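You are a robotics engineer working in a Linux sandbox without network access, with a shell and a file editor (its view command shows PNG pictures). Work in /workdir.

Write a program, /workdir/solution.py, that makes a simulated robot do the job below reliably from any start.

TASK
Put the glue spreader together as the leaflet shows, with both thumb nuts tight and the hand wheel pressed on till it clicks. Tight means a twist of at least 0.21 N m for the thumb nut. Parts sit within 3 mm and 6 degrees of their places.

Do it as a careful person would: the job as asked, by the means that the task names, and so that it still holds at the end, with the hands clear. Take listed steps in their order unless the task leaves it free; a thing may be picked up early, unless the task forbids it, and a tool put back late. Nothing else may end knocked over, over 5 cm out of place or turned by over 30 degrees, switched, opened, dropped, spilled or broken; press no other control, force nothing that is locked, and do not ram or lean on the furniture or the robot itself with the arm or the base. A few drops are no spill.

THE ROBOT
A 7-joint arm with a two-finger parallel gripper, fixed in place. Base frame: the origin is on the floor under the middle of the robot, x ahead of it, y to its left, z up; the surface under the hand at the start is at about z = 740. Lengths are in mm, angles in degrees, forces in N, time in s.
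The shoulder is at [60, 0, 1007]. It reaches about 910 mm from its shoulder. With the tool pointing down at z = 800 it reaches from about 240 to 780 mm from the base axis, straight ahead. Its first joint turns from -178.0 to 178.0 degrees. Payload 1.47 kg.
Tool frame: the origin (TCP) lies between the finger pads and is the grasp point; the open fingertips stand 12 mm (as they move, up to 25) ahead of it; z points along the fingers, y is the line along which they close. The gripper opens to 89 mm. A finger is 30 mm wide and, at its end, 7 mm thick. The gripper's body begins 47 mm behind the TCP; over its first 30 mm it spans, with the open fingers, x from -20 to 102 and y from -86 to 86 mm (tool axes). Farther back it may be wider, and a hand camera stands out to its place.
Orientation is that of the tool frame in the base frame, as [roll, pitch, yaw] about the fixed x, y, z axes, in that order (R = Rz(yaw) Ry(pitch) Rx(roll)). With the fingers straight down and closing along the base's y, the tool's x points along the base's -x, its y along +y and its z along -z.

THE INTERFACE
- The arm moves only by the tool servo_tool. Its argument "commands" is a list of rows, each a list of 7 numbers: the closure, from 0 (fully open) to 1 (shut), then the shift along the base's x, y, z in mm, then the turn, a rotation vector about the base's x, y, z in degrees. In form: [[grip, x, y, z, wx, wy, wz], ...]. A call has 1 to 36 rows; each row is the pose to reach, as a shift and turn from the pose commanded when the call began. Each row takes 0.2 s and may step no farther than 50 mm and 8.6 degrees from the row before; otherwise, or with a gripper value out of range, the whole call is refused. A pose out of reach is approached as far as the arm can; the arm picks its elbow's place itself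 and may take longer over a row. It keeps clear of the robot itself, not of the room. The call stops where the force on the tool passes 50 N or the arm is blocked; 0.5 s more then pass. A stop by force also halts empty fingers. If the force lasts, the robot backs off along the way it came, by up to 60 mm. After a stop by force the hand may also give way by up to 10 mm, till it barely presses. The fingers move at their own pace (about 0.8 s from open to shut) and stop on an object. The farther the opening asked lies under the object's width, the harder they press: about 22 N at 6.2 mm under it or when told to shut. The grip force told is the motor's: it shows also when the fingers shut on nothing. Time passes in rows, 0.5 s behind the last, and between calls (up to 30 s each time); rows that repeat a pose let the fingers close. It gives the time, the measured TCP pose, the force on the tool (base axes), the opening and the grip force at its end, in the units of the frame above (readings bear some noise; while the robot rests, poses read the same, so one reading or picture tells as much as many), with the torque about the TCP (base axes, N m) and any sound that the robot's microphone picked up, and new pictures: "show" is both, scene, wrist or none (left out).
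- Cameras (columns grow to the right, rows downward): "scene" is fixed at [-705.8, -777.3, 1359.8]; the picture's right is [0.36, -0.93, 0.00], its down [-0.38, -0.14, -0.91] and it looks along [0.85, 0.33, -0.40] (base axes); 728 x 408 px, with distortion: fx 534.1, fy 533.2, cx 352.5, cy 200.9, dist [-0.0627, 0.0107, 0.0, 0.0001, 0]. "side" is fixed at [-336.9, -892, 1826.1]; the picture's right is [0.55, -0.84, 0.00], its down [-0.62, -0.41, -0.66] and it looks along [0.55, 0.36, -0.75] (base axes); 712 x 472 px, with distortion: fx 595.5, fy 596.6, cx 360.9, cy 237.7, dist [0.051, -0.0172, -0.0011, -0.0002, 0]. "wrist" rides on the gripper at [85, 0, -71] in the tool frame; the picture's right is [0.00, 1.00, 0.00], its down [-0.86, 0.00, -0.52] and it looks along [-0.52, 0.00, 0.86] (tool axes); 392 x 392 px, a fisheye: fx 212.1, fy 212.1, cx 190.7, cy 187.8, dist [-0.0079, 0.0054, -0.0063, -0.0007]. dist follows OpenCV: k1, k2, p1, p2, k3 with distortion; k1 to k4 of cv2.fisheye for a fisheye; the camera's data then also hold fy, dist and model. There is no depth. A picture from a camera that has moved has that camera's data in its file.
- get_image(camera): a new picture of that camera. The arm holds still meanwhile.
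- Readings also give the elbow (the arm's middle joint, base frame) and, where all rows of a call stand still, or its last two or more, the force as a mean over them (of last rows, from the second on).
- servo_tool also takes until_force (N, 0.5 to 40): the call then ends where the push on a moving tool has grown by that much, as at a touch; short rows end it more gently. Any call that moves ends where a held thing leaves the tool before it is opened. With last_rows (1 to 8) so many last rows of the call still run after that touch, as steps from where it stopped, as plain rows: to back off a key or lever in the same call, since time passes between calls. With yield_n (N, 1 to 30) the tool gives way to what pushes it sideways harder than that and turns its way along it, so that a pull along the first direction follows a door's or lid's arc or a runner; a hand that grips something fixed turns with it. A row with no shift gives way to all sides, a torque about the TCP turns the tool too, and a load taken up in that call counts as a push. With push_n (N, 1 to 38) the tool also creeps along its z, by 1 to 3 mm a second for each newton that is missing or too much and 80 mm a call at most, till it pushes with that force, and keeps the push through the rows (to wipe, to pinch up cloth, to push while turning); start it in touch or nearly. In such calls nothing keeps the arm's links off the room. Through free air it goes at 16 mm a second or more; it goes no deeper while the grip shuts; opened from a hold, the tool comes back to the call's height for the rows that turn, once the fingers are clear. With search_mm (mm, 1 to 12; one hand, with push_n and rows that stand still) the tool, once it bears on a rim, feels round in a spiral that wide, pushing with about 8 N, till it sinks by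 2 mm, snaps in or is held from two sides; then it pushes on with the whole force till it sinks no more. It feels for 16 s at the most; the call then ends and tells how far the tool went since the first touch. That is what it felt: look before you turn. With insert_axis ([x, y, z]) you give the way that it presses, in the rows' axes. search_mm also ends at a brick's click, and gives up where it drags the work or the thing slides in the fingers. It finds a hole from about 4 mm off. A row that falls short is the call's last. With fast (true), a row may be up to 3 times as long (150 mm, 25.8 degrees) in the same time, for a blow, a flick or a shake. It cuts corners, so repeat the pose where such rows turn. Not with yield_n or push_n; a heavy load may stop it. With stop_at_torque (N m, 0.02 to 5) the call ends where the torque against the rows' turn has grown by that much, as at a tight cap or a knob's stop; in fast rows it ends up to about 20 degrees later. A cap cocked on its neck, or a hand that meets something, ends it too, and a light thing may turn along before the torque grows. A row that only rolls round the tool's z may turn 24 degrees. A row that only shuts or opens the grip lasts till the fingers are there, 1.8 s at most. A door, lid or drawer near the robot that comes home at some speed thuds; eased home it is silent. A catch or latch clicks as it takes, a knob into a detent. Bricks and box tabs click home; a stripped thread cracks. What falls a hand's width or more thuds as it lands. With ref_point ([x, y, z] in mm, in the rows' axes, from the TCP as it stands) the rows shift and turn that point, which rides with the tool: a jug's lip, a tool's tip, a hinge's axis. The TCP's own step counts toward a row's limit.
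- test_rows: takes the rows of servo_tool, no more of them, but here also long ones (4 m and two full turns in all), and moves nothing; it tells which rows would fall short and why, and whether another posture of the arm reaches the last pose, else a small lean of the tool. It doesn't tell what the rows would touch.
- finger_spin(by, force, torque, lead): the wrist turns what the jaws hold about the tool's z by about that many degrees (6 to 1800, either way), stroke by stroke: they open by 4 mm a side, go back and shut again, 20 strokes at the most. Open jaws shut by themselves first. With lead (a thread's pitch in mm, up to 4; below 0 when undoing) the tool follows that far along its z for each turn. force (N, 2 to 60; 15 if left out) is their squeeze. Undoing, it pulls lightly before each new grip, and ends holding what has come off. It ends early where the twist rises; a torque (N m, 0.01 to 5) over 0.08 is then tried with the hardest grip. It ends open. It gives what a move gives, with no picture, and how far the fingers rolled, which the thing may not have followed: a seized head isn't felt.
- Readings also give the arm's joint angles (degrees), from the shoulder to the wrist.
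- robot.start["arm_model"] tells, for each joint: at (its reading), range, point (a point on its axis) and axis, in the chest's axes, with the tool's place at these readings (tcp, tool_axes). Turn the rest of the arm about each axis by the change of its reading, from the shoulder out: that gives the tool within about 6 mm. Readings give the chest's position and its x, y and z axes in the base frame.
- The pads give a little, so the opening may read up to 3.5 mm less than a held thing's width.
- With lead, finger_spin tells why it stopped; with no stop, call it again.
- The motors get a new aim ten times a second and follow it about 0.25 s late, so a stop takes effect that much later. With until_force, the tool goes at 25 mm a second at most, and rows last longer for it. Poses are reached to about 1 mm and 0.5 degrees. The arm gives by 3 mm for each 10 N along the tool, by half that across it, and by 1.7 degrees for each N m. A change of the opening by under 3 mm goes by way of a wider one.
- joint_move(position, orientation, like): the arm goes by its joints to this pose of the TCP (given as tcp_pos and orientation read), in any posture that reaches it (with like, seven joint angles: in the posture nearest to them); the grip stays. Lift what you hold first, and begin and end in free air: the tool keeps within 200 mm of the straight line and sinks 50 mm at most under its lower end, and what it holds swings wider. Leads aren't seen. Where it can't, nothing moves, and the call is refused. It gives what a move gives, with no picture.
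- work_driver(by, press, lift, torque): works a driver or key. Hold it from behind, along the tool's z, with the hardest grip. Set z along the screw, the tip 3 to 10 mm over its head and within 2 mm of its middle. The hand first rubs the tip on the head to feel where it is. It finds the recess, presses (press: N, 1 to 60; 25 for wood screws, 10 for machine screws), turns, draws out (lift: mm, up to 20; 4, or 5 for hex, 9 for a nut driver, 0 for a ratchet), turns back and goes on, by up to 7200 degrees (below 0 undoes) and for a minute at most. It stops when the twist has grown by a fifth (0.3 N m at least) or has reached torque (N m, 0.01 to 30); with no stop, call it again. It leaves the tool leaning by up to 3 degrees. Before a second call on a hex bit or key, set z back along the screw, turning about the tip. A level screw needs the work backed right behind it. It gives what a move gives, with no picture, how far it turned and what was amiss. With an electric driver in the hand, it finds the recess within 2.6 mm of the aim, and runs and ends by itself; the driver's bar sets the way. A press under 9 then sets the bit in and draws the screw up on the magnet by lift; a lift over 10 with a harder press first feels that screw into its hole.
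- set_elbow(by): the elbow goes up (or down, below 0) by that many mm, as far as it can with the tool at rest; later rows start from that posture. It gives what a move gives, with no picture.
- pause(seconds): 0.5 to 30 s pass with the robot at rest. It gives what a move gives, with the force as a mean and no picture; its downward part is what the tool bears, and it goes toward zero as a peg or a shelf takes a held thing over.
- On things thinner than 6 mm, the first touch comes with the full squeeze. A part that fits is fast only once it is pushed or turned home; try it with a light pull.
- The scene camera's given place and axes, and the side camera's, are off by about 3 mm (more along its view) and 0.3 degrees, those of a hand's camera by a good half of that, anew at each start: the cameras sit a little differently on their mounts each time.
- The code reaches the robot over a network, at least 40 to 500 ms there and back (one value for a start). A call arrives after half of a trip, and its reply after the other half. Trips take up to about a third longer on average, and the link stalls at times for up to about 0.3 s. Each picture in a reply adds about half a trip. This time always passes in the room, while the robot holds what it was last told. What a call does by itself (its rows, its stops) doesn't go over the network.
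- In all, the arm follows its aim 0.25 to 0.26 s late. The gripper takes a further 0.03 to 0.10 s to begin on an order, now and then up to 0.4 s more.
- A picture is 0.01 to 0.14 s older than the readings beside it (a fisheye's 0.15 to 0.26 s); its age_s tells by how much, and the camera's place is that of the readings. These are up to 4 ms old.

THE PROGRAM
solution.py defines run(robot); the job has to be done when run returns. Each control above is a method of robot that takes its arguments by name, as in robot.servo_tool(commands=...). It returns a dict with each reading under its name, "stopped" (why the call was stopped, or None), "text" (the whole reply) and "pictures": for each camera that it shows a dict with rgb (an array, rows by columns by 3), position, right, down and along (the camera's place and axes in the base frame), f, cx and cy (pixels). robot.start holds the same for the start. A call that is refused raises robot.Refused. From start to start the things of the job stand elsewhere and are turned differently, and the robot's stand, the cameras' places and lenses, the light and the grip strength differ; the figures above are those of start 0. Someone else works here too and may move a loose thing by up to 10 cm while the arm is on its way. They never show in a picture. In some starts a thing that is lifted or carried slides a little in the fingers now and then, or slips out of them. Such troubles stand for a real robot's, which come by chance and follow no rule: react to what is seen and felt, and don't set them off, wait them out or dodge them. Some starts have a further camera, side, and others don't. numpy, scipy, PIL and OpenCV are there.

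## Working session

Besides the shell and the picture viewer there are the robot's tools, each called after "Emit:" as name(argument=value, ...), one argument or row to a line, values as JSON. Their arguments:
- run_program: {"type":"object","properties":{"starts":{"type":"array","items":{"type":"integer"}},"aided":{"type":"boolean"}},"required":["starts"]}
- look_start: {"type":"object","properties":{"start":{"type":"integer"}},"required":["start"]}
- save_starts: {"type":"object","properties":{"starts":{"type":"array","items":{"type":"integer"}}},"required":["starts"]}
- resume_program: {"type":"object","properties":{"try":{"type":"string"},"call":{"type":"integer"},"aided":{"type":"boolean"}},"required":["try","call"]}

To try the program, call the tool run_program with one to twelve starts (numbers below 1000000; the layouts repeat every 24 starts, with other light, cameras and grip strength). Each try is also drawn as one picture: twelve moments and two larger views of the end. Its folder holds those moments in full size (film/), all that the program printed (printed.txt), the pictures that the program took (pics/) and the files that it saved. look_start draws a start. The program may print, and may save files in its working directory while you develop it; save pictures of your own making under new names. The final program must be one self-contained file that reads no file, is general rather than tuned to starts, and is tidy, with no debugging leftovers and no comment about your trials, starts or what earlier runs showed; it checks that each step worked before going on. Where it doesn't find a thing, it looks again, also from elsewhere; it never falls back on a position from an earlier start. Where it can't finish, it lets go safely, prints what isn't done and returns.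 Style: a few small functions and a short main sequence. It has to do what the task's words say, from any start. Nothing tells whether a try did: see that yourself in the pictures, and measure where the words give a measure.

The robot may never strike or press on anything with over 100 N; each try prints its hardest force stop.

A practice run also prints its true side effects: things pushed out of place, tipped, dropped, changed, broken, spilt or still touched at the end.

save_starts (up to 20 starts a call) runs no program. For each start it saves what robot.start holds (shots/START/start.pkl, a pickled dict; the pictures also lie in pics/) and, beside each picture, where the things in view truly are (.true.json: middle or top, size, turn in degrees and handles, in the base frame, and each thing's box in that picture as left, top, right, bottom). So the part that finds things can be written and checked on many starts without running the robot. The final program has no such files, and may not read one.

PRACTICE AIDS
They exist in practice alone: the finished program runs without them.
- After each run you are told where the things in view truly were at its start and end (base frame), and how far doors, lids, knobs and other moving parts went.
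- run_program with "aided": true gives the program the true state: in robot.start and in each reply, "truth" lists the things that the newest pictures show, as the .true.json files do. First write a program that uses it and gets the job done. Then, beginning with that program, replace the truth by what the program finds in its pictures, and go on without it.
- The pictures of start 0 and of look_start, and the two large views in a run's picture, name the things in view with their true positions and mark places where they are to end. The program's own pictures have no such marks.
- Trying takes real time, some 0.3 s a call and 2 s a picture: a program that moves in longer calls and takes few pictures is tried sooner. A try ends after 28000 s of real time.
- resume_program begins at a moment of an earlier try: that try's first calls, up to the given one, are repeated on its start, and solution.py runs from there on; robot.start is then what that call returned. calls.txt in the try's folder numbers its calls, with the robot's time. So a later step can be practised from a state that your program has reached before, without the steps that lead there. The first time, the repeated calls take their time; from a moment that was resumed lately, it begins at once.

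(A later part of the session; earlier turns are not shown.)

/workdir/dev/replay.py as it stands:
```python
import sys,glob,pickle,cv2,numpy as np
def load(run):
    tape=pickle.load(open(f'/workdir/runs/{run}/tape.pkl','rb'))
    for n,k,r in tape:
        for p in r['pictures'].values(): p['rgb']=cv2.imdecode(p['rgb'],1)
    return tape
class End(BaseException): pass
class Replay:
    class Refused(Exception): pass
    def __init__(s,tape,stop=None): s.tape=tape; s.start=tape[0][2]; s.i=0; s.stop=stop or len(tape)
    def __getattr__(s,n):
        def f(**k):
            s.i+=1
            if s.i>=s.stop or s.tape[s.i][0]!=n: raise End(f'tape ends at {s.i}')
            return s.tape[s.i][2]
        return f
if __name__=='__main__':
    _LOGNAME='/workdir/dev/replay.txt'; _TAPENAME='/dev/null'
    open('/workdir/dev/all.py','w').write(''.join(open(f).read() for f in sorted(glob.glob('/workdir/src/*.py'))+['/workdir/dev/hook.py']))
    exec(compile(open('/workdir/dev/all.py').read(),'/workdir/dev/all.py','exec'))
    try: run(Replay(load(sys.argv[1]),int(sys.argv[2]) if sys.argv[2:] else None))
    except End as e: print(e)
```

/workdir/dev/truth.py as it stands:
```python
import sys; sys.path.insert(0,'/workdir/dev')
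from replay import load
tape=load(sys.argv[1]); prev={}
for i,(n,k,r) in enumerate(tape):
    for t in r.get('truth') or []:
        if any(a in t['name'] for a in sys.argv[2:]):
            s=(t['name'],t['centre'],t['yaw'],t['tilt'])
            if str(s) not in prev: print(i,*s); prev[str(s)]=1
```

Emit:
run_program(
  starts=[73,76,79,80,88,93,83,84,92,85,86,94],
  aided=true,
)

```text
start 73: the program ran to its end; ended at 1219 s after 380 calls; force stops 0; side effects: none; picture: runs/024_start73/film.png
truly, at the start (base frame, mm): spreader frame middle [576.0, 243.0, 819.0], turned 30.0 degrees; glue pan middle [271.0, 388.0, 756.0], turned 106.0 degrees; brass bearing middle [352.0, 280.0, 749.0], turned -76.0 degrees; tall bearing middle [315.0, 605.0, 765.0], turned 156.0 degrees; brass bearing middle [466.0, 346.0, 749.0], turned -160.0 degrees; tall bearing middle [369.0, 449.0, 765.0], turned -85.0 degrees; grooved roller middle [725.0, -43.0, 779.0], turned -135.0 degrees; rubber roller middle [774.0, 22.0, 779.0], turned -135.0 degrees; top bridge middle [617.0, 580.0, 755.0], turned -158.0 degrees; thumb nut middle [428.0, 528.0, 748.0], turned -152.0 degrees; thumb nut middle [390.0, 700.0, 748.0], turned 51.0 degrees; hand wheel middle [833.0, 81.0, 787.0], turned 152.0 degrees
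truly, at the end (base frame, mm): spreader frame middle [523.0, 213.0, 819.0], turned 30.0 degrees; glue pan middle [514.0, 229.0, 769.0], turned -150.0 degrees; brass bearing middle [592.0, 274.0, 789.0], turned -151.0 degrees; tall bearing middle [435.0, 185.0, 823.0], turned 30.0 degrees; brass bearing middle [435.0, 185.0, 789.0], turned -150.0 degrees; tall bearing middle [592.0, 274.0, 823.0], turned -150.0 degrees; grooved roller middle [523.0, 235.0, 798.0], turned -60.0 degrees; rubber roller middle [514.0, 230.0, 848.0], turned -60.0 degrees; top bridge middle [514.0, 230.0, 870.0], turned -150.0 degrees; thumb nut middle [580.0, 295.0, 894.0], turned 147.0 degrees; thumb nut middle [448.0, 163.0, 894.0], turned -1.0 degrees; hand wheel middle [625.0, 293.0, 798.0], turned -60.0 degrees
Setback: the hand wheel has shifted in the fingers.
The glue spreader is put together.

start 76: the program ran to its end; ended at 2559 s after 834 calls; force stops 0; side effects: none; picture: runs/024_start76/film.png
truly, at the start (base frame, mm): spreader frame middle [403.0, 42.0, 819.0], turned -178.0 degrees; glue pan middle [391.0, 420.0, 756.0], turned -91.0 degrees; brass bearing middle [401.0, 214.0, 749.0], turned 92.0 degrees; tall bearing middle [634.0, 142.0, 765.0], turned -130.0 degrees; brass bearing middle [611.0, 343.0, 749.0], turned 81.0 degrees; tall bearing middle [645.0, 219.0, 765.0], turned 124.0 degrees; grooved roller middle [415.0, -297.0, 779.0], turned -147.0 degrees; rubber roller middle [475.0, -243.0, 779.0], turned -147.0 degrees; top bridge middle [774.0, 303.0, 755.0], turned -97.0 degrees; thumb nut middle [609.0, 412.0, 748.0], turned -26.0 degrees; thumb nut middle [533.0, 405.0, 748.0], turned 56.0 degrees; hand wheel middle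 [545.0, -196.0, 787.0], turned 141.0 degrees; draining rack middle [478.0, -241.0, 771.0], turned -57.0 degrees
truly, at the end (base frame, mm): spreader frame middle [443.0, 44.0, 819.0], turned -178.0 degrees; glue pan middle [444.0, 25.0, 769.0], turned -178.0 degrees; brass bearing middle [353.0, 22.0, 789.0], turned -178.0 degrees; tall bearing middle [353.0, 22.0, 823.0], turned 2.0 degrees; brass bearing middle [534.0, 28.0, 789.0], turned 2.0 degrees; tall bearing middle [533.0, 28.0, 823.0], turned -178.0 degrees; grooved roller middle [432.0, 24.0, 798.0], turned 92.0 degrees; rubber roller middle [444.0, 25.0, 848.0], turned -88.0 degrees; top bridge middle [444.0, 25.0, 870.0], turned 2.0 degrees; thumb nut middle [532.0, 54.0, 894.0], turned -95.0 degrees; thumb nut middle [354.0, -3.0, 894.0], turned -25.0 degrees; hand wheel middle [429.0, 289.0, 766.0], turned 135.0 degrees
Setback: the hand wheel does not go in.
Setback: there is no good grip for the hand wheel.
Setback: there is no good grip for the hand wheel.
Setback: there is no good grip for the hand wheel.
Setback: there is no good grip for the hand wheel.
Setback: there is no good grip for the hand wheel.
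Not done: hand wheel.

start 79: the program ran to its end; ended at 1240 s after 334 calls; force stops 0; side effects: none; picture: runs/024_start79/film.png
truly, at the start (base frame, mm): spreader frame middle [394.0, 114.0, 819.0], turned -16.0 degrees; glue pan middle [651.0, 152.0, 756.0], turned -168.0 degrees; brass bearing middle [559.0, 566.0, 749.0], turned -164.0 degrees; tall bearing middle [391.0, 256.0, 765.0], turned 116.0 degrees; brass bearing middle [709.0, 538.0, 749.0], turned -118.0 degrees; tall bearing middle [381.0, 350.0, 765.0], turned 13.0 degrees; grooved roller middle [506.0, -210.0, 779.0], turned 154.0 degrees; rubber roller middle [584.0, -233.0, 779.0], turned 154.0 degrees; top bridge middle [760.0, 403.0, 755.0], turned 177.0 degrees; thumb nut middle [458.0, 258.0, 748.0], turned 111.0 degrees; thumb nut middle [497.0, 411.0, 748.0], turned -63.0 degrees; hand wheel middle [660.0, -269.0, 787.0], turned 82.0 degrees
truly, at the end (base frame, mm): spreader frame middle [409.0, 109.0, 819.0], turned -16.0 degrees; glue pan middle [414.0, 128.0, 769.0], turned -16.0 degrees; brass bearing middle [502.0, 103.0, 789.0], turned 164.0 degrees; tall bearing middle [502.0, 102.0, 823.0], turned 164.0 degrees; brass bearing middle [327.0, 151.0, 789.0], turned 164.0 degrees; tall bearing middle [327.0, 151.0, 823.0], turned -16.0 degrees; grooved roller middle [425.0, 124.0, 798.0], turned -106.0 degrees; rubber roller middle [415.0, 126.0, 848.0], turned 74.0 degrees; top bridge middle [415.0, 127.0, 870.0], turned 164.0 degrees; thumb nut middle [508.0, 127.0, 894.0], turned 70.0 degrees; thumb nut middle [321.0, 127.0, 894.0], turned -73.0 degrees; hand wheel middle [537.0, 92.0, 798.0], turned 74.0 degrees; draining rack middle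 [587.0, -235.0, 771.0], turned -116.0 degrees
The glue spreader is put together.

start 80: the program ran to its end; ended at 1320 s after 355 calls; force stops 0; side effects: none; picture: runs/024_start80/film.png
truly, at the start (base frame, mm): spreader frame middle [680.0, 36.0, 819.0], turned -5.0 degrees; glue pan middle [710.0, 198.0, 756.0], turned -173.0 degrees; brass bearing middle [253.0, 234.0, 749.0], turned -69.0 degrees; tall bearing middle [326.0, 350.0, 765.0], turned 37.0 degrees; brass bearing middle [517.0, 454.0, 749.0], turned -132.0 degrees; tall bearing middle [524.0, 173.0, 765.0], turned 45.0 degrees; grooved roller middle [450.0, -263.0, 779.0], turned -173.0 degrees; rubber roller middle [528.0, -242.0, 779.0], turned -173.0 degrees; top bridge middle [620.0, 392.0, 755.0], turned -83.0 degrees; thumb nut middle [608.0, 235.0, 748.0], turned 139.0 degrees; thumb nut middle [414.0, 419.0, 748.0], turned 104.0 degrees; hand wheel middle [612.0, -231.0, 787.0], turned 114.0 degrees; draining rack middle [532.0, -241.0, 771.0], turned -83.0 degrees
truly, at the end (base frame, mm): spreader frame middle [582.0, 43.0, 819.0], turned -6.0 degrees; glue pan middle [583.0, 62.0, 769.0], turned -6.0 degrees; brass bearing middle [673.0, 53.0, 789.0], turned 174.0 degrees; tall bearing middle [673.0, 53.0, 823.0], turned -6.0 degrees; brass bearing middle [494.0, 70.0, 789.0], turned -6.0 degrees; tall bearing middle [494.0, 71.0, 823.0], turned 174.0 degrees; grooved roller middle [595.0, 60.0, 798.0], turned -96.0 degrees; rubber roller middle [583.0, 61.0, 848.0], turned -96.0 degrees; top bridge middle [585.0, 62.0, 870.0], turned 174.0 degrees; thumb nut middle [492.0, 46.0, 894.0], turned 113.0 degrees; thumb nut middle [676.0, 78.0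, 894.0], turned 52.0 degrees; hand wheel middle [711.0, 49.0, 798.0], turned 84.0 degrees; draining rack middle [532.0, -241.0, 771.0], turned -83.0 degrees
Setback: the thumb nut slipped out of the fingers.
The glue spreader is put together.

start 88: the program ran to its end; ended at 1320 s after 381 calls; force stops 0; side effects: none; picture: runs/024_start88/film.png
truly, at the start (base frame, mm): spreader frame middle [408.0, -496.0, 819.0], turned 132.0 degrees; glue pan middle [305.0, -208.0, 756.0], turned 72.0 degrees; brass bearing middle [669.0, -220.0, 749.0], turned -93.0 degrees; tall bearing middle [757.0, -176.0, 765.0], turned 132.0 degrees; brass bearing middle [299.0, -374.0, 749.0], turned -39.0 degrees; tall bearing middle [543.0, -457.0, 765.0], turned 146.0 degrees; grooved roller middle [133.0, -668.0, 779.0], turned 161.0 degrees; rubber roller middle [213.0, -683.0, 779.0], turned 161.0 degrees; top bridge middle [683.0, -399.0, 755.0], turned 85.0 degrees; thumb nut middle [410.0, -289.0, 748.0], turned 168.0 degrees; thumb nut middle [561.0, -263.0, 748.0], turned -86.0 degrees; hand wheel middle [293.0, -711.0, 787.0], turned 88.0 degrees
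truly, at the end (base frame, mm): spreader frame middle [395.0, -479.0, 819.0], turned 132.0 degrees; glue pan middle [381.0, -492.0, 769.0], turned 132.0 degrees; brass bearing middle [442.0, -558.0, 789.0], turned 132.0 degrees; tall bearing middle [442.0, -558.0, 823.0], turned 132.0 degrees; brass bearing middle [321.0, -425.0, 789.0], turned 132.0 degrees; tall bearing middle [321.0, -424.0, 823.0], turned -48.0 degrees; grooved roller middle [374.0, -483.0, 798.0], turned 42.0 degrees; rubber roller middle [382.0, -492.0, 848.0], turned -138.0 degrees; top bridge middle [382.0, -491.0, 870.0], turned 132.0 degrees; thumb nut middle [302.0, -442.0, 894.0], turned 105.0 degrees; thumb nut middle [460.0, -542.0, 894.0], turned -146.0 degrees; hand wheel middle [296.0, -396.0, 798.0], turned 42.0 degrees; draining rack middle [217.0, -685.0, 771.0], turned -109.0 degrees
Setback: the brass bearing is not where it was.
The glue spreader is put together.

start 93: the program ran to its end; ended at 1294 s after 338 calls; force stops 0; side effects: none; picture: runs/024_start93/film.png
truly, at the start (base frame, mm): spreader frame middle [590.0, -326.0, 819.0], turned 155.0 degrees; glue pan middle [574.0, -103.0, 756.0], turned -97.0 degrees; brass bearing middle [663.0, -66.0, 749.0], turned 35.0 degrees; tall bearing middle [742.0, -26.0, 765.0], turned 92.0 degrees; brass bearing middle [463.0, -136.0, 749.0], turned -87.0 degrees; tall bearing middle [692.0, -147.0, 765.0], turned -150.0 degrees; grooved roller middle [434.0, -604.0, 779.0], turned 157.0 degrees; rubber roller middle [512.0, -624.0, 779.0], turned 157.0 degrees; top bridge middle [521.0, 175.0, 755.0], turned -37.0 degrees; thumb nut middle [560.0, 13.0, 748.0], turned 15.0 degrees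; thumb nut middle [332.0, -282.0, 748.0], turned 19.0 degrees; hand wheel middle [590.0, -656.0, 787.0], turned 85.0 degrees
truly, at the end (base frame, mm): spreader frame middle [553.0, -307.0, 819.0], turned 155.0 degrees; glue pan middle [545.0, -324.0, 769.0], turned -24.0 degrees; brass bearing middle [627.0, -362.0, 789.0], turned -25.0 degrees; tall bearing middle [627.0, -362.0, 823.0], turned -25.0 degrees; brass bearing middle [462.0, -287.0, 789.0], turned -25.0 degrees; tall bearing middle [463.0, -287.0, 823.0], turned 155.0 degrees; grooved roller middle [535.0, -320.0, 798.0], turned 65.0 degrees; rubber roller middle [544.0, -324.0, 848.0], turned -115.0 degrees; top bridge middle [545.0, -325.0, 870.0], turned -25.0 degrees; thumb nut middle [637.0, -339.0, 894.0], turned -42.0 degrees; thumb nut middle [452.0, -309.0, 894.0], turned -13.0 degrees; hand wheel middle [428.0, -271.0, 798.0], turned 65.0 degrees
The glue spreader is put together.

start 83: the program ran to its end; ended at 1056 s after 297 calls; force stops 0; side effects: none; picture: runs/024_start83/film.png
truly, at the start (base frame, mm): spreader frame middle [484.0, 79.0, 819.0], turned -106.0 degrees; glue pan middle [863.0, 81.0, 756.0], turned -70.0 degrees; brass bearing middle [434.0, 410.0, 749.0], turned -85.0 degrees; tall bearing middle [387.0, 281.0, 765.0], turned 38.0 degrees; brass bearing middle [623.0, 570.0, 749.0], turned -22.0 degrees; tall bearing middle [566.0, 260.0, 765.0], turned 115.0 degrees; grooved roller middle [580.0, -249.0, 779.0], turned -172.0 degrees; rubber roller middle [657.0, -226.0, 779.0], turned -172.0 degrees; top bridge middle [719.0, 155.0, 755.0], turned 106.0 degrees; thumb nut middle [621.0, 319.0, 748.0], turned -88.0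 degrees; thumb nut middle [589.0, 496.0, 748.0], turned 51.0 degrees; hand wheel middle [740.0, -214.0, 787.0], turned 115.0 degrees
truly, at the end (base frame, mm): spreader frame middle [484.0, 79.0, 819.0], turned -106.0 degrees; glue pan middle [502.0, 73.0, 769.0], turned -106.0 degrees; brass bearing middle [478.0, -13.0, 789.0], turned -106.0 degrees; tall bearing middle [478.0, -13.0, 823.0], turned -106.0 degrees; brass bearing middle [527.0, 161.0, 789.0], turned -106.0 degrees; tall bearing middle [526.0, 161.0, 823.0], turned 74.0 degrees; grooved roller middle [499.0, 63.0, 798.0], turned 164.0 degrees; rubber roller middle [502.0, 73.0, 848.0], turned -16.0 degrees; top bridge middle [502.0, 73.0, 870.0], turned -106.0 degrees; thumb nut middle [501.0, -20.0, 894.0], turned -167.0 degrees; thumb nut middle [502.0, 167.0, 894.0], turned -23.0 degrees; hand wheel middle [467.0, -49.0, 798.0], turned 164.0 degrees; draining rack middle [661.0, -226.0, 771.0], turned -82.0 degrees
The glue spreader is put together.

start 84: the program ran to its end; ended at 1130 s after 284 calls; force stops 0; side effects: none; picture: runs/024_start84/film.png
truly, at the start (base frame, mm): spreader frame middle [572.0, 258.0, 819.0], turned 92.0 degrees; glue pan middle [392.0, 166.0, 756.0], turned 25.0 degrees; brass bearing middle [541.0, 705.0, 749.0], turned -63.0 degrees; tall bearing middle [654.0, 111.0, 765.0], turned 93.0 degrees; brass bearing middle [449.0, 552.0, 749.0], turned -133.0 degrees; tall bearing middle [583.0, 468.0, 765.0], turned 159.0 degrees; grooved roller middle [407.0, -111.0, 779.0], turned -166.0 degrees; rubber roller middle [481.0, -80.0, 779.0], turned -166.0 degrees; top bridge middle [658.0, 526.0, 755.0], turned -91.0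 degrees; thumb nut middle [313.0, 317.0, 748.0], turned 178.0 degrees; thumb nut middle [367.0, 272.0, 748.0], turned -122.0 degrees; hand wheel middle [563.0, -58.0, 787.0], turned 122.0 degrees; draining rack middle [485.0, -79.0, 771.0], turned -76.0 degrees
truly, at the end (base frame, mm): spreader frame middle [572.0, 258.0, 819.0], turned 92.0 degrees; glue pan middle [552.0, 258.0, 769.0], turned -88.0 degrees; brass bearing middle [556.0, 167.0, 789.0], turned -88.0 degrees; tall bearing middle [551.0, 347.0, 823.0], turned 92.0 degrees; brass bearing middle [551.0, 347.0, 789.0], turned 92.0 degrees; tall bearing middle [556.0, 167.0, 823.0], turned 92.0 degrees; grooved roller middle [553.0, 268.0, 798.0], turned 2.0 degrees; rubber roller middle [553.0, 257.0, 848.0], turned 2.0 degrees; top bridge middle [553.0, 257.0, 870.0], turned -88.0 degrees; thumb nut middle [525.0, 346.0, 894.0], turned 138.0 degrees; thumb nut middle [581.0, 168.0, 894.0], turned -179.0 degrees; hand wheel middle [549.0, 385.0, 798.0], turned -178.0 degrees
The glue spreader is put together.

start 92: the program ran to its end; ended at 1045 s after 272 calls; force stops 0; side effects: none; picture: runs/024_start92/film.png
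truly, at the start (base frame, mm): spreader frame middle [472.0, 22.0, 819.0], turned 180.0 degrees; glue pan middle [499.0, 367.0, 756.0], turned -56.0 degrees; brass bearing middle [636.0, 316.0, 749.0], turned 72.0 degrees; tall bearing middle [638.0, 379.0, 765.0], turned 168.0 degrees; brass bearing middle [698.0, 435.0, 749.0], turned 97.0 degrees; tall bearing middle [538.0, 206.0, 765.0], turned 46.0 degrees; grooved roller middle [627.0, -231.0, 779.0], turned 148.0 degrees; rubber roller middle [702.0, -263.0, 779.0], turned 148.0 degrees; top bridge middle [663.0, 169.0, 755.0], turned 84.0 degrees; thumb nut middle [392.0, 195.0, 748.0], turned 108.0 degrees; thumb nut middle [409.0, 486.0, 748.0], turned 78.0 degrees; hand wheel middle [774.0, -307.0, 787.0], turned 76.0 degrees
truly, at the end (base frame, mm): spreader frame middle [472.0, 22.0, 819.0], turned 180.0 degrees; glue pan middle [472.0, 3.0, 769.0], turned 180.0 degrees; brass bearing middle [382.0, 3.0, 789.0], turned 179.0 degrees; tall bearing middle [562.0, 3.0, 823.0], turned 180.0 degrees; brass bearing middle [562.0, 3.0, 789.0], turned 180.0 degrees; tall bearing middle [382.0, 3.0, 823.0], turned 180.0 degrees; grooved roller middle [461.0, 3.0, 798.0], turned 90.0 degrees; rubber roller middle [473.0, 3.0, 848.0], turned 90.0 degrees; top bridge middle [471.0, 2.0, 870.0], turned 0.0 degrees; thumb nut middle [382.0, -21.0, 894.0], turned 49.0 degrees; thumb nut middle [562.0, 28.0, 894.0], turned 13.0 degrees; hand wheel middle [344.0, 3.0, 798.0], turned -90.0 degrees
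The glue spreader is put together.

start 85: the program ran to its end; ended at 1055 s after 300 calls; force stops 0; side effects: none; picture: runs/024_start85/film.png
truly, at the start (base frame, mm): spreader frame middle [647.0, 185.0, 819.0], turned 147.0 degrees; glue pan middle [568.0, 393.0, 756.0], turned -93.0 degrees; brass bearing middle [433.0, 419.0, 749.0], turned 171.0 degrees; tall bearing middle [385.0, 627.0, 765.0], turned -63.0 degrees; brass bearing middle [588.0, 645.0, 749.0], turned -54.0 degrees; tall bearing middle [259.0, 400.0, 765.0], turned -157.0 degrees; grooved roller middle [516.0, -121.0, 779.0], turned 170.0 degrees; rubber roller middle [597.0, -124.0, 779.0], turned 170.0 degrees; top bridge middle [727.0, 511.0, 755.0], turned 162.0 degrees; thumb nut middle [302.0, 239.0, 748.0], turned -153.0 degrees; thumb nut middle [497.0, 459.0, 748.0], turned 129.0 degrees; hand wheel middle [680.0, -139.0, 787.0], turned 97.0 degrees
truly, at the end (base frame, mm): spreader frame middle [647.0, 185.0, 819.0], turned 147.0 degrees; glue pan middle [638.0, 168.0, 769.0], turned 148.0 degrees; brass bearing middle [562.0, 217.0, 789.0], turned 148.0 degrees; tall bearing middle [713.0, 120.0, 823.0], turned -33.0 degrees; brass bearing middle [713.0, 120.0, 789.0], turned 147.0 degrees; tall bearing middle [561.0, 217.0, 823.0], turned 148.0 degrees; grooved roller middle [628.0, 174.0, 798.0], turned 57.0 degrees; rubber roller middle [637.0, 168.0, 848.0], turned -123.0 degrees; top bridge middle [637.0, 168.0, 870.0], turned 147.0 degrees; thumb nut middle [548.0, 196.0, 894.0], turned 119.0 degrees; thumb nut middle [726.0, 141.0, 894.0], turned 86.0 degrees; hand wheel middle [530.0, 238.0, 798.0], turned -123.0 degrees
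The glue spreader is put together.

start 86: the program ran to its end; ended at 1294 s after 362 calls; force stops 0; side effects: none; picture: runs/024_start86/film.png
truly, at the start (base frame, mm): spreader frame middle [529.0, 84.0, 819.0], turned 99.0 degrees; glue pan middle [721.0, -9.0, 756.0], turned -6.0 degrees; brass bearing middle [553.0, 267.0, 749.0], turned 141.0 degrees; tall bearing middle [335.0, 228.0, 765.0], turned -95.0 degrees; brass bearing middle [393.0, 80.0, 749.0], turned 26.0 degrees; tall bearing middle [800.0, 215.0, 765.0], turned -166.0 degrees; grooved roller middle [514.0, -288.0, 779.0], turned -154.0 degrees; rubber roller middle [580.0, -242.0, 779.0], turned -154.0 degrees; top bridge middle [618.0, 430.0, 755.0], turned -8.0 degrees; thumb nut middle [464.0, 512.0, 748.0], turned 31.0 degrees; thumb nut middle [699.0, 271.0, 748.0], turned 36.0 degrees; hand wheel middle [656.0, -205.0, 787.0], turned 133.0 degrees; draining rack middle [584.0, -240.0, 771.0], turned -64.0 degrees
truly, at the end (base frame, mm): spreader frame middle [529.0, 84.0, 819.0], turned 99.0 degrees; glue pan middle [510.0, 80.0, 769.0], turned -81.0 degrees; brass bearing middle [525.0, -9.0, 789.0], turned 99.0 degrees; tall bearing middle [496.0, 169.0, 823.0], turned -80.0 degrees; brass bearing middle [495.0, 170.0, 789.0], turned 100.0 degrees; tall bearing middle [525.0, -9.0, 823.0], turned -81.0 degrees; grooved roller middle [509.0, 91.0, 798.0], turned 9.0 degrees; rubber roller middle [511.0, 81.0, 848.0], turned 10.0 degrees; top bridge middle [510.0, 80.0, 870.0], turned 100.0 degrees; thumb nut middle [471.0, 165.0, 894.0], turned -37.0 degrees; thumb nut middle [549.0, -4.0, 894.0], turned 8.0 degrees; hand wheel middle [490.0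, 207.0, 798.0], turned -171.0 degrees
Setback: the fingers did not get hold of the brass bearing.
The glue spreader is put together.

start 94: the program ran to its end; ended at 978 s after 270 calls; force stops 0; side effects: none; picture: runs/024_start94/film.png
truly, at the start (base frame, mm): spreader frame middle [612.0, 14.0, 819.0], turned -85.0 degrees; glue pan middle [561.0, 256.0, 756.0], turned -76.0 degrees; brass bearing middle [346.0, 227.0, 749.0], turned -33.0 degrees; tall bearing middle [747.0, 84.0, 765.0], turned -135.0 degrees; brass bearing middle [412.0, 88.0, 749.0], turned -107.0 degrees; tall bearing middle [575.0, 432.0, 765.0], turned -69.0 degrees; grooved roller middle [447.0, -276.0, 779.0], turned 179.0 degrees; rubber roller middle [527.0, -265.0, 779.0], turned 179.0 degrees; top bridge middle [736.0, 336.0, 755.0], turned 118.0 degrees; thumb nut middle [442.0, 297.0, 748.0], turned -13.0 degrees; thumb nut middle [455.0, 240.0, 748.0], turned -168.0 degrees; hand wheel middle [611.0, -265.0, 787.0], turned 107.0 degrees; draining rack middle [531.0, -265.0, 771.0], turned -91.0 degrees
truly, at the end (base frame, mm): spreader frame middle [611.0, 14.0, 819.0], turned -85.0 degrees; glue pan middle [631.0, 16.0, 769.0], turned -85.0 degrees; brass bearing middle [622.0, 106.0, 789.0], turned -85.0 degrees; tall bearing middle [622.0, 106.0, 823.0], turned -85.0 degrees; brass bearing middle [639.0, -74.0, 789.0], turned -85.0 degrees; tall bearing middle [639.0, -74.0, 823.0], turned -85.0 degrees; grooved roller middle [631.0, 5.0, 798.0], turned -175.0 degrees; rubber roller middle [631.0, 17.0, 848.0], turned -175.0 degrees; top bridge middle [630.0, 16.0, 870.0], turned 95.0 degrees; thumb nut middle [597.0, 103.0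, 894.0], turned -71.0 degrees; thumb nut middle [664.0, -72.0, 894.0], turned 135.0 degrees; hand wheel middle [642.0, -111.0, 798.0], turned 5.0 degrees; draining rack middle [531.0, -265.0, 771.0], turned -91.0 degrees
The glue spreader is put together.
```

```bash
cd /workdir; python dev/sum.py 024 | cut -c1-700; awk '/do_step hand wheel/{f=1} f' runs/024_start76/log.txt | grep -v "picture" | grep -v "1r g\|5r g" | cut -c1-250 | head -60
```

```text
024_start73 draw_frame | pan 2 (.61 1.1) | bras 0 (.64 1.0) | bras 0 (.64 0.8) | groo 0 (.53 0.5) | tall 0 (.61 1.3) | tall <x0.0 z1.3 r0> 2 (.71 0.6) | rubb 0 (.52 0.5) | brid 0 (.82 0.5) | thum 2 T (.47 0.9) | thum 1 T (.57 0.3) | hand 
    !! the hand wheel has shifted in the fingers set_down | hand 6
024_start76 draw_frame | pan <x0.0 z2.5 r-0> 0 (.66 0.9) | bras 0 (.61 1.0) | bras 0 (.69 1.0) | groo 0 (.55 1.9) | tall 0 (.65 0.6) | tall 0 (.63 0.3) | rubb 0 (.55 1.6) | brid 0 (.88 0.2) | thum 1 T (.57 0.5) | thum 2 T (.45 1.1) | hand 
    !! the hand wheel does not go in set_down | hand park set_down park set_down park set_down park set_down park set_down 
    !! there is no good grip for the hand wheel | hand park set_down park set_down park set_down park set_down park set_down 
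    !! there is no good grip for the hand wheel | hand park set_down park set_down park set_down park set_down park set_down 
    !! there is no good grip for the hand wheel | hand park set_down park set_down park set_down park set_down park set_down 
    !! there is no good grip for the hand wheel | hand park set_down park set_down park set_down park set_down park set_down 
    !! there is no good grip for the hand wheel
024_start79 draw_frame | pan <x0.0 z2.3 r0> 0 (.73 1.0) | bras <x0.6 z-1.5 r0> 0 (.65 0.7) | bras park set_down 0 (.60 0.9) | groo <x0.2 z-1.1 r-0> 0 (.63 0.3) | tall 0 (.75 0.7) | tall 4 (.68 0.2) | rubb <x0.0 z-1.3 r0> 0 (.58 1.6) | brid 0 (.88 0.6) | thum 2 T (.53 0.4) | thum <x-0.0 z-1.2 r0> 1 T (.50 0.4) | hand 0 *snap
024_start80 draw_frame | pan <x-0.3 z2.0 r-0> 0 (.50 1.2) | bras 0 (.74 0.4) | bras <x-0.2 z-1.6 r0> 0 (.62 1.0) | groo 0 (.57 1.0) | tall <x-0.0 z2.9 r-0> 0 (.57 0.5) | tall <x-0.0 z6.6 r0> 0 (.54 0.3) | rubb 0 (.45 1.0) | brid <x-0.0 z5.0 r-0> 1 (.93 0.8) | thum 
    !! the thumb nut slipped out of the fingers find_astray inspect t0 | thum 2 T (.37 0.4) | thum 1 T (.53 0.7) | hand <x-0.3 z-2.3 r-0> 1
024_start83 | pan park set_down 0 (.68 0.8) | bras 0 (.53 0.3) | bras <x-1.5 z3.7 r-0> 0 (.67 0.5) | groo 0 (.59 0.4) | tall 0 (.55 0.6) | tall 0 (.67 1.2) | rubb 0 (.64 1.0) | brid 0 (.90 0.9) | thum 4 T (.56 0.2) | thum 1 T (.48 0.9) | hand 0 *snap
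024_start84 | pan 1 (.55 1.8) | bras 0 (.48 0.7) | bras park set_down 0 (.77 0.5) | groo 0 (.66 1.3) | tall 0 (.70 0.3) | tall 0 (.55 1.0) | rubb 0 (.59 0.9) | brid 0 (.72 0.7) | thum 1 T (.44 0.3) | thum <x-0.0 z-1.4 r0> 1 T (.53 0.3) | hand 0 *snap
024_start85 | pan <x-0.0 z1.6 r0> 0 (.49 0.6) | bras 0 (.63 0.4) | bras park set_down 0 (.53 0.2) | groo <x0.2 z-1.1 r-0> 0 (.55 0.5) | tall <x0.0 z-1.1 r0> 0 (.69 0.4) | tall <x0.1 z-1.1 r0> 0 (.73 0.8) | rubb <x0.1 z-1.1 r0> 0 (.69 1.2) | brid <x0.5 z-1.8 r0> 0 (.77 1.5) | thum 1 T (.64 0.5) | thum 3 T (.56 1.3) | hand 0 *snap
024_start86 | pan <x0.0 z3.2 r0> 0 (.52 1.1) | bras 0 (.59 0.8) | bras 
    !! the fingers did not get hold of the brass bearing find_astray inspect t0 | bras 3 (.61 0.9) | groo 0 (.68 0.9) | tall 0 (.60 0.5) | tall park set_down 0 (.76 0.5) | rubb 0 (.67 1.0) | brid 0 (.79 0.5) | thum 4 T (.64 0.6) | thum 2 T (.54 0.3) | hand <x-0.3 z-1.1 r0> 0 *snap
024_start88 draw_frame | pan <x-0.0 z1.9 r0> 0 (.70 1.4) | bras park set_down 
    !! the brass bearing is not where it was find_astray inspect t0 | bras 0 (.73 0.6) | bras 0 (.76 0.4) | groo 0 (.54 0.6) | tall <x-0.0 z-1.1 r0> 0 (.71 0.6) | tall 0 (.68 1.0) | rubb 0 (.65 1.1) | brid 0 (.85 0.9) | thum 1 T (.55 0.3) | thum 1 T (.55 0.8) | hand 0 *snap
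024_start92 | pan <x-0.0 z2.3 r-0> 0 (.66 0.8) | bras 0 (.64 0.7) | bras 0 (.84 0.6) | groo 0 (.55 0.8) | tall 0 (.66 0.7) | tall 0 (.68 0.9) | rubb 0 (.63 0.9) | brid 0 (.80 1.1) | thum 1 T (.54 0.3) | thum 1 T (.50 0.5) | hand 1 *snap
024_start93 draw_frame | pan <x0.0 z2.6 r-0> 0 (.69 1.3) | bras 0 (.59 0.3) | bras 0 (.76 0.9) | groo 0 (.56 1.2) | tall 0 (.69 0.9) | tall <x0.0 z1.4 r0> 0 (.73 0.6) | rubb 1 (.56 1.1) | brid <x0.0 z-1.1 r-0> 0 (.87 1.2) | thum 1 T (.49 0.6) | thum 4 T (.44 0.6) | hand park set_down 0 *snap
024_start94 | pan <x0.0 z2.3 r-0> 0 (.74 1.4) | bras 0 (.35 1.1) | bras 0 (.63 0.8) | groo 0 (.59 1.3) | tall 0 (.73 1.7) | tall 0 (.59 0.5) | rubb 0 (.55 1.1) | brid 0 (.74 0.3) | thum 1 T (.55 0.3) | thum 1 T (.53 0.4) | hand 0 *snap
>> do_step hand wheel
  plan[fetch] tool [ 2.32 -6.75 16.3 ] z [-0.13  0.38 -0.92] w 55 c1.0 [-22. 516. 803.  23.   6. -32.] [  7. 261. 813. -33.   5. 178.]
>> pick hand wheel
   #277 t=1018 servo 14r g0.53 d[-6.4, -264.8, -3.6]  -> [525.8, -211.0, 956.0] F [0.5, -0.1, -0.6] w 42.0
  refit hand wheel score 0.40 moved [-0.77  0.48  0.  ] -0.6 at [ 541.47 -190.27  786.9 ]
   #280 t=1025 servo 26r g0.25 d[-0.1, 1.0, -111.9] {'until_force': 8} -> [526.3, -210.0, 844.2] F [0.4, -0.2, 1.1] w 67.1
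  refit hand wheel score 0.51 moved [-0.18 -0.22  0.  ] -0.5 at [ 541.19 -190.23  786.9 ]
   #282 t=1029 servo 12r g0.25 d[10.7, 14.3, -41.2] {'until_force': 8} -> [537.4, -195.8, 803.5] F [0.7, -0.3, -0.3] w 67.1
   #284 t=1033 servo 9r g1.00 d[15.1, -22.4, 0.0] {'until_force': 20} -> [551.8, -219.3, 803.7] F [0.5, 0.3, 0.0] w 51.9
>> insert hand wheel
   #285 t=1036 servo 12r g1.00 d[-0.2, -0.9, 166.2]  -> [551.1, -220.2, 969.8] F [-0.9, 0.5, 0.2] w 51.9
   #286 t=1042 servo 22r g1.00 d[-256.2, 248.7, -1.5]  -> [294.7, 28.7, 966.8] F [0.4, -0.7, -0.8] w 51.9 [131, 106, -123, 155, 42, 94, 143]
  held hand wheel match0 0.56 best 0.56(0) shift [-0.05  0.   -0.34] turn [-0.   -0.01 -0.  ]
   #289 t=1048 servo 6r g1.00 d[0.0, 0.0, 51.2]  -> [294.9, 29.5, 967.5] F [-0.3, 0.2, 0.2] w 51.9 [130, 106, -123, 154, 42, 94, 143]
  held hand wheel match0 0.52 best 0.52(0) shift [-0.02 -0.    0.02] turn [-0.   -0.02 -0.  ]
   #292 t=1052 servo 34r g1.00 d[0.1, -0.1, -155.0] {'until_force': 6} -> [295.7, 29.1, 915.5] F [-0.5, 0.2, 0.0] w 51.9 out of reach, approached as far as the arm can: row 13 (row 13: the arm would meet the robot's body; short by 6.0 mm and 0.0 degr
   #293 t=1054 servo 6r g1.00 d[0.0, 0.0, 52.3]  -> [294.5, 29.6, 967.6] F [-0.1, -0.2, 0.0] w 51.9 [130, 106, -123, 154, 42, 94, 144]
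  held hand wheel match0 0.52 best 0.52(0) shift [-0.05  0.   -0.3 ] turn [ 0.   -0.01 -0.  ]
!! TROUBLE the hand wheel does not go in
>> get_clear
   #297 t=1062 servo 14r g1.00 d[0.0, 0.0, 51.1] {'until_force': 20} -> [295.6, 28.4, 966.2] F [0.2, -0.8, 0.1] w 51.9 [130, 106, -122, 155, 42, 94, 144]
>> set_down
  plan[set_down] tool [ 2.62 -6.6  15.94] z [-0.13  0.38 -0.92] w 55 c1.0 [ 32. 485. 785.  17. -42.  61.]
   #298 t=1070 servo 36r g1.00 d[165.9, 196.4, 1.1]  -> [460.9, 225.4, 968.6] F [0.3, -0.2, -0.1] w 51.9
   #300 t=1080 servo 36r g1.00 d[-0.2, -0.1, -164.9] {'until_force': 5} -> [471.9, 256.3, 800.2] F [0.1, 0.0, 0.2] w 51.9
   #301 t=1084 servo 17r g1.00 d[0.0, -0.1, -18.0] {'until_force': 3} -> [471.3, 256.3, 781.8] F [-0.5, -0.6, -1.1] w 51.9
>> release
   #303 t=1088 servo 12r g0.29 d[30.9, 4.9, 31.5] {'until_force': 8} -> [503.6, 260.5, 813.7] F [0.2, 0.1, 0.6] w 63.1
   #305 t=1091 servo 10r g0.29 d[13.0, -5.1, 31.6] {'until_force': 12} -> [516.8, 255.7, 845.3] F [1.4, -0.4, -0.4] w 63.1
   #306 t=1097 servo 26r g0.29 d[-18.2, -10.4, 111.0] {'until_force': 12} -> [498.8, 245.1, 956.8] F [0.2, 0.0, -0.4] w 63.1
   #308 t=1101 joint   -> [435.6, 209.0, 1029.6] F [0.1, -0.6, -0.6] w 63.1 [35, -25, -6, 138, -4, 45, 3]
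>> survey
   #310 t=1106 servo 13r g0.00 d[22.5, -372.4, -9.9]  -> [457.7, -163.9, 1020.2] F [0.4, -0.8, 0.9] w 88.6
   #312 t=1108 servo 7r g0.00 d[120.4, -49.0, -0.0]  -> [579.4, -211.6, 1020.1] F [-0.7, 0.9, 0.6] w 88.6
   #316 t=1113 servo 7r g0.00 d[-128.9, -17.5, 0.0]  -> [486.1, 57.7, 1020.3] F [0.4, -0.2, 0.5] w 88.6
   #318 t=1116 servo 9r g0.00 d[-86.1, 205.3, -0.0]  -> [399.8, 264.2, 1019.7] F [-0.3, 0.4, 1.0] w 88.6
   #320 t=1118 servo 7r g0.00 d[102.8, 79.5, 0.0]  -> [503.4, 343.5, 1019.6] F [0.0, -0.6, 0.1] w 88.6
   #322 t=1123 servo 17r g0.00 d[-59.6, -317.3, -69.9]  -> [442.4, 25.3, 950.4] F [-0.7, 1.1, -0.8] w 88.6
   #326 t=1131 servo 16r g0.00 d[0.1, -0.0, -0.1]  -> [443.0, 26.2, 949.6] F [0.9, -0.7, -0.4] w 88.6
  refit hand wheel score 0.21 moved [ 0.9  -0.75  0.31] -0.1 at [460.81 254.15 768.  ]
  mount [-0.57  0.3   1.36] [ 0.12 -0.08  0.25]
   frame  [442.8  44.1 818.5] -177.9 tilt 0
   leaflet  [933.5  16.2 877.5] -89.9 tilt 0
   rack  [ 478.6 -240.5  770.9] -56.5 tilt 0
   hand wheel  [460.8 260.9 768. ] 89.9 tilt 23
   pan FITTED [443.5  25.1 768. ] 2.1 tilt 0
   brass bearing FITTED [353.2  21.8 789. ] 2.1 tilt 0
   brass bearing FITTED [533.7  28.4 789. ] -177.9 tilt 0
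   grooved roller FITTED [431.5  24.6 798. ] -177.9 tilt 0
   tall bearing FITTED [353.2  21.8 823. ] -177.9 tilt 0
   tall bearing FITTED [533.7  28.4 823. ] 2.1 tilt 0
   rubber roller FITTED [443.5  25.1 848. ] 2.1 tilt 180
   bridge FITTED [443.5  25.1 870.5] 2.1 tilt 0
   thumb nut FITTED [354.2  -3.2 894. ] -177.9 tilt 0
   thumb nut FITTED [532.8  53.4 894. ] -177.9 tilt 0
>> make_room
<< make_room 15.5s
>> do_step hand wheel
  no plan[fetch]
>> park hand wheel
```

```bash
cd /workdir && grep -B16 "TROUBLE" runs/024_start86/log.txt | grep -v picture | cut -c1-210; python dev/truth.py 024_start86 brass | head -8; echo; grep -B26 "TROUBLE" runs/024_start88/log.txt | grep -v picture | cut -c1-210;  python dev/truth.py 024_start88 brass | head -18; echo; grep -B16 "TROUBLE" runs/024_start73/log.txt | grep -v picture | cut -c1-210; python dev/truth.py 024_start73 wheel | tail -n +3 | head -16
```

```text
   #67 t=199 servo 13r g0.67 d[6.0, 1.3, 44.6] {'until_force': 8} -> [504.2, 170.6, 886.2] F [0.1, -0.6, 0.0] w 29.7
  fit[check_seat] ['brass bearing'] match 0.59 moved [ 0.02 -0.78 -0.26] [0.37 0.12 0.53] at [494.69 169.19 779.74] -80.1
>> do_step brass bearing
  plan[fetch] tool [ 0.    5.17 30.3 ] z [ 0.   -0.26 -0.97] w 21.2 c0.0 [ 28. 555. 770.   6.  14.  24.] [ -1. 460. 842.   3.  15.  11.]
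>> pick brass bearing
   #69 t=202 servo 5r g0.67 d[-0.1, -0.5, 65.8]  -> [503.8, 170.6, 952.4] F [-0.3, 0.2, -0.9] w 29.7
   #70 t=204 servo 10r g0.67 d[38.1, 82.9, 1.2]  -> [542.0, 253.8, 953.5] F [-0.2, 0.8, 0.7] w 29.7
  refit brass bearing score 0.41 moved [ 0.56  0.03 -0.  ] -1.0 at [552.13 267.06 740.  ]
   #72 t=207 servo 1r g0.63 d[0.0, 0.0, 0.0]  -> [541.9, 253.6, 953.5] F [-0.1, -0.1, -0.5] w 33.5 mean force: [-0.06, 0.06, -0.07]
   #73 t=214 servo 31r g0.63 d[-0.6, 0.4, -139.4] {'until_force': 8} -> [541.0, 254.3, 813.4] F [0.5, 0.0, -0.1] w 33.5
  refit brass bearing score 0.50 moved [-0.98 -0.14 -0.  ] 0.3 at [552.98 266.55 740.  ]
   #75 t=218 servo 13r g0.63 d[8.3, 8.5, -43.4] {'until_force': 8} -> [549.8, 262.4, 770.6] F [-0.6, -0.2, -0.4] w 33.5
   #76 t=219 servo 1r g1.00 d[0.0, 0.0, 0.0]  -> [549.7, 262.2, 769.7] F [-1.0, -0.3, 0.0] w 0.0 mean force: [-0.06, -0.33, 0.07]
!! TROUBLE the fingers did not get hold of the brass bearing
0 brass bearing [553.0, 267.0, 749.0] 141.0 0
0 brass bearing [393.0, 80.0, 749.0] 26.0 0
56 brass bearing [392.0, 80.0, 749.0] 24.0 0
57 brass bearing [392.0, 80.0, 775.0] 24.0 0
58 brass bearing [393.0, 80.0, 934.0] 24.0 0
59 brass bearing [495.0, 169.0, 934.0] 99.0 0
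61 brass bearing [495.0, 169.0, 890.0] 99.0 0
62 brass bearing [495.0, 169.0, 891.0] 99.0 0

   #84 t=226 servo 1r g0.48 d[0.0, 0.0, 0.0]  -> [291.7, -365.6, 951.7] F [0.3, 0.2, 0.3] w 46.0 mean force: [-0.04, 0.29, 0.3]
   #85 t=233 servo 31r g0.48 d[1.6, -2.3, -136.9] {'until_force': 8} -> [293.4, -367.8, 814.0] F [0.3, -1.1, -0.1] w 46.0
  refit brass bearing score 0.51 moved [-0.31  0.29 -0.  ] 0.2 at [ 299.91 -374.05  740.  ]
   #87 t=236 servo 12r g0.48 d[4.6, -4.3, -44.5] {'until_force': 8} -> [298.5, -372.6, 770.6] F [-0.9, -0.1, -0.4] w 46.0
   #88 t=238 servo 1r g1.00 d[0.0, 0.0, 0.0]  -> [298.5, -372.5, 770.7] F [0.2, -0.7, 0.4] w 34.0 mean force: [-0.01, -0.04, -0.09]
   #89 t=240 servo 9r g1.00 d[0.0, 0.0, 25.0] {'until_force': 20} -> [297.5, -372.2, 795.6] F [0.2, 0.8, -1.1] w 34.0
>> set_down
   #90 t=243 servo 12r g1.00 d[-0.5, 0.2, 160.4]  -> [297.3, -371.6, 956.6] F [-0.1, -0.6, -1.1] w 34.0
   #91 t=248 servo 21r g1.00 d[-247.5, -100.0, -0.2]  -> [49.7, -472.5, 955.6] F [0.4, -0.4, -0.8] w 34.0
   #92 t=256 servo 36r g1.00 d[0.0, 0.1, -168.5] {'until_force': 5} -> [49.7, -472.0, 786.9] F [0.3, 0.3, -0.8] w 34.0
   #93 t=257 servo 1r g1.00 d[0.0, -0.0, -1.4] {'until_force': 5} -> [49.6, -472.0, 785.6] F [-0.7, -0.3, -2.2] w 34.0
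   #94 t=261 servo 17r g1.00 d[0.1, -0.0, -18.0] {'until_force': 3} -> [49.3, -472.0, 771.0] F [0.5, -0.4, 0.9] w 34.0 stopped in row 15: TOUCH
>> release
   #95 t=262 servo 1r g0.53 d[0.0, 0.0, 0.0]  -> [49.3, -472.0, 771.0] F [0.1, 0.0, 0.5] w 41.6 mean force: [-0.07, -0.2, 0.07]
   #96 t=265 servo 12r g0.53 d[-0.5, -5.9, 44.6] {'until_force': 8} -> [49.3, -478.2, 817.2] F [-0.2, -0.2, 0.3] w 41.6
  plan[fetch] tool [ 0.    2.61 30.81] z [ 0.   -0.13 -0.99] w 21.2 c0.0 [-92. 470. 771.   7.  -0. -88.] [-58. 497. 843.  -7.   1. 100.]
>> pick brass bearing
   #97 t=267 servo 7r g0.53 d[-0.1, -0.2, 135.9]  -> [49.4, -477.5, 951.9] F [0.2, -0.2, 0.2] w 41.6
   #98 t=271 servo 16r g0.53 d[-7.8, 8.1, -0.1]  -> [41.4, -470.1, 952.0] F [-0.6, 0.5, 0.1] w 41.6
  refit brass bearing score 0.46 moved [ 0.64 -0.46 -0.  ] -0.2 at [  49.54 -470.64  740.  ]
   #100 t=273 servo 1r g0.63 d[0.0, 0.0, 0.0]  -> [41.4, -470.1, 952.1] F [-0.7, 0.1, -0.1] w 33.6 mean force: [0.29, 0.16, 0.55]
   #101 t=280 servo 31r g0.63 d[-0.4, -0.6, -136.4] {'until_force': 8} -> [41.2, -471.1, 815.3] F [0.8, 0.2, 0.3] w 33.6
  refit brass bearing score 0.00 moved [-1.7  -1.37 -0.  ] -4.2 at [  48.18 -468.93  740.  ]
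!! TROUBLE the brass bearing is not where it was
0 brass bearing [669.0, -220.0, 749.0] -93.0 0
0 brass bearing [299.0, -374.0, 749.0] -39.0 0
88 brass bearing [299.0, -373.0, 749.0] -40.0 0
89 brass bearing [298.0, -373.0, 774.0] -40.0 0
90 brass bearing [298.0, -372.0, 935.0] -40.0 0
91 brass bearing [50.0, -472.0, 934.0] 90.0 0
92 brass bearing [50.0, -471.0, 765.0] 90.0 0
93 brass bearing [50.0, -471.0, 764.0] 90.0 0
94 brass bearing [49.0, -471.0, 749.0] 90.0 0
101 brass bearing [122.0, -491.0, 749.0] 89.0 0
153 brass bearing [122.0, -491.0, 749.0] 88.0 0
154 brass bearing [122.0, -490.0, 773.0] 88.0 0
155 brass bearing [122.0, -490.0, 934.0] 88.0 0
156 brass bearing [321.0, -424.0, 934.0] 133.0 0
158 brass bearing [322.0, -424.0, 892.0] 132.0 0
161 brass bearing [321.0, -424.0, 847.0] 132.0 1
162 brass bearing [321.0, -424.0, 821.0] 132.0 1
163 brass bearing [321.0, -425.0, 789.0] 132.0 0

  refit hand wheel score 0.43 moved [-0.21 -1.25  0.  ] -0.7 at [829.67  84.79 786.9 ]
   #296 t=1025 servo 1r g0.25 d[0.0, 0.0, 0.0]  -> [808.9, 45.3, 955.7] F [-0.8, 0.5, 0.3] w 66.7 mean force: [-0.04, -0.08, -0.04]
   #297 t=1031 servo 29r g0.25 d[-1.8, -0.3, -125.2] {'until_force': 8} -> [805.8, 46.2, 831.5] F [-0.4, -1.0, -0.4] w 66.7
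  refit hand wheel score 0.45 moved [-0.71 -0.68  0.  ] 0.3 at [828.68  84.83 786.9 ]
   #299 t=1034 servo 12r g0.25 d[17.8, 26.0, -31.6] {'until_force': 8} -> [823.4, 71.5, 799.8] F [0.4, 0.0, 0.1] w 66.7
   #300 t=1036 servo 1r g1.00 d[0.0, 0.0, 0.0]  -> [823.8, 71.8, 799.9] F [-0.2, 0.2, 2.0] w 56.0 mean force: [0.25, 0.2, 1.24]
   #301 t=1038 servo 9r g1.00 d[19.0, -19.2, -0.0] {'until_force': 20} -> [843.5, 52.2, 799.6] F [0.3, 0.3, 0.0] w 56.0
>> insert hand wheel
   #302 t=1041 servo 12r g1.00 d[0.4, -0.2, 166.3]  -> [842.7, 52.2, 965.7] F [-0.2, -0.9, 0.2] w 55.3
   #303 t=1044 servo 11r g1.00 d[-154.8, -10.3, 0.0]  -> [687.7, 42.0, 966.5] F [1.0, 0.1, -1.4] w 55.3
   #304 t=1048 servo 16r g1.00 d[-67.1, 244.1, 4.6]  -> [622.4, 286.1, 969.9] F [-0.4, 0.3, -0.7] w 55.3
   #305 t=1049 servo 1r g1.00 d[9.6, 5.0, 0.1]  -> [631.0, 291.9, 970.3] F [0.7, 0.3, -0.9] w 55.3
  held hand wheel match0 0.09 best 0.13(1) shift [0. 0. 0.] turn [0. 0. 0.]
!! TROUBLE the hand wheel has shifted in the fingers
201 hand wheel [833.0, 81.0, 787.0] 161.0 90
202 hand wheel [833.0, 81.0, 787.0] 159.0 90
300 hand wheel [833.0, 81.0, 787.0] -136.0 90
301 hand wheel [852.0, 61.0, 787.0] -136.0 90
302 hand wheel [850.0, 60.0, 955.0] -136.0 90
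303 hand wheel [696.0, 50.0, 956.0] -136.0 90
304 hand wheel [620.0, 289.0, 955.0] -60.0 90
305 hand wheel [629.0, 295.0, 955.0] -60.0 90
308 hand wheel [619.0, 290.0, 955.0] -61.0 90
309 hand wheel [101.0, 491.0, 957.0] 45.0 90
310 hand wheel [101.0, 491.0, 788.0] 45.0 90
311 hand wheel [102.0, 491.0, 787.0] 45.0 90
312 hand wheel [102.0, 491.0, 770.0] 45.0 90
313 hand wheel [104.0, 493.0, 767.0] 45.0 90
314 hand wheel [107.0, 496.0, 766.0] 46.0 90
348 hand wheel [107.0, 497.0, 791.0] 46.0 90
```

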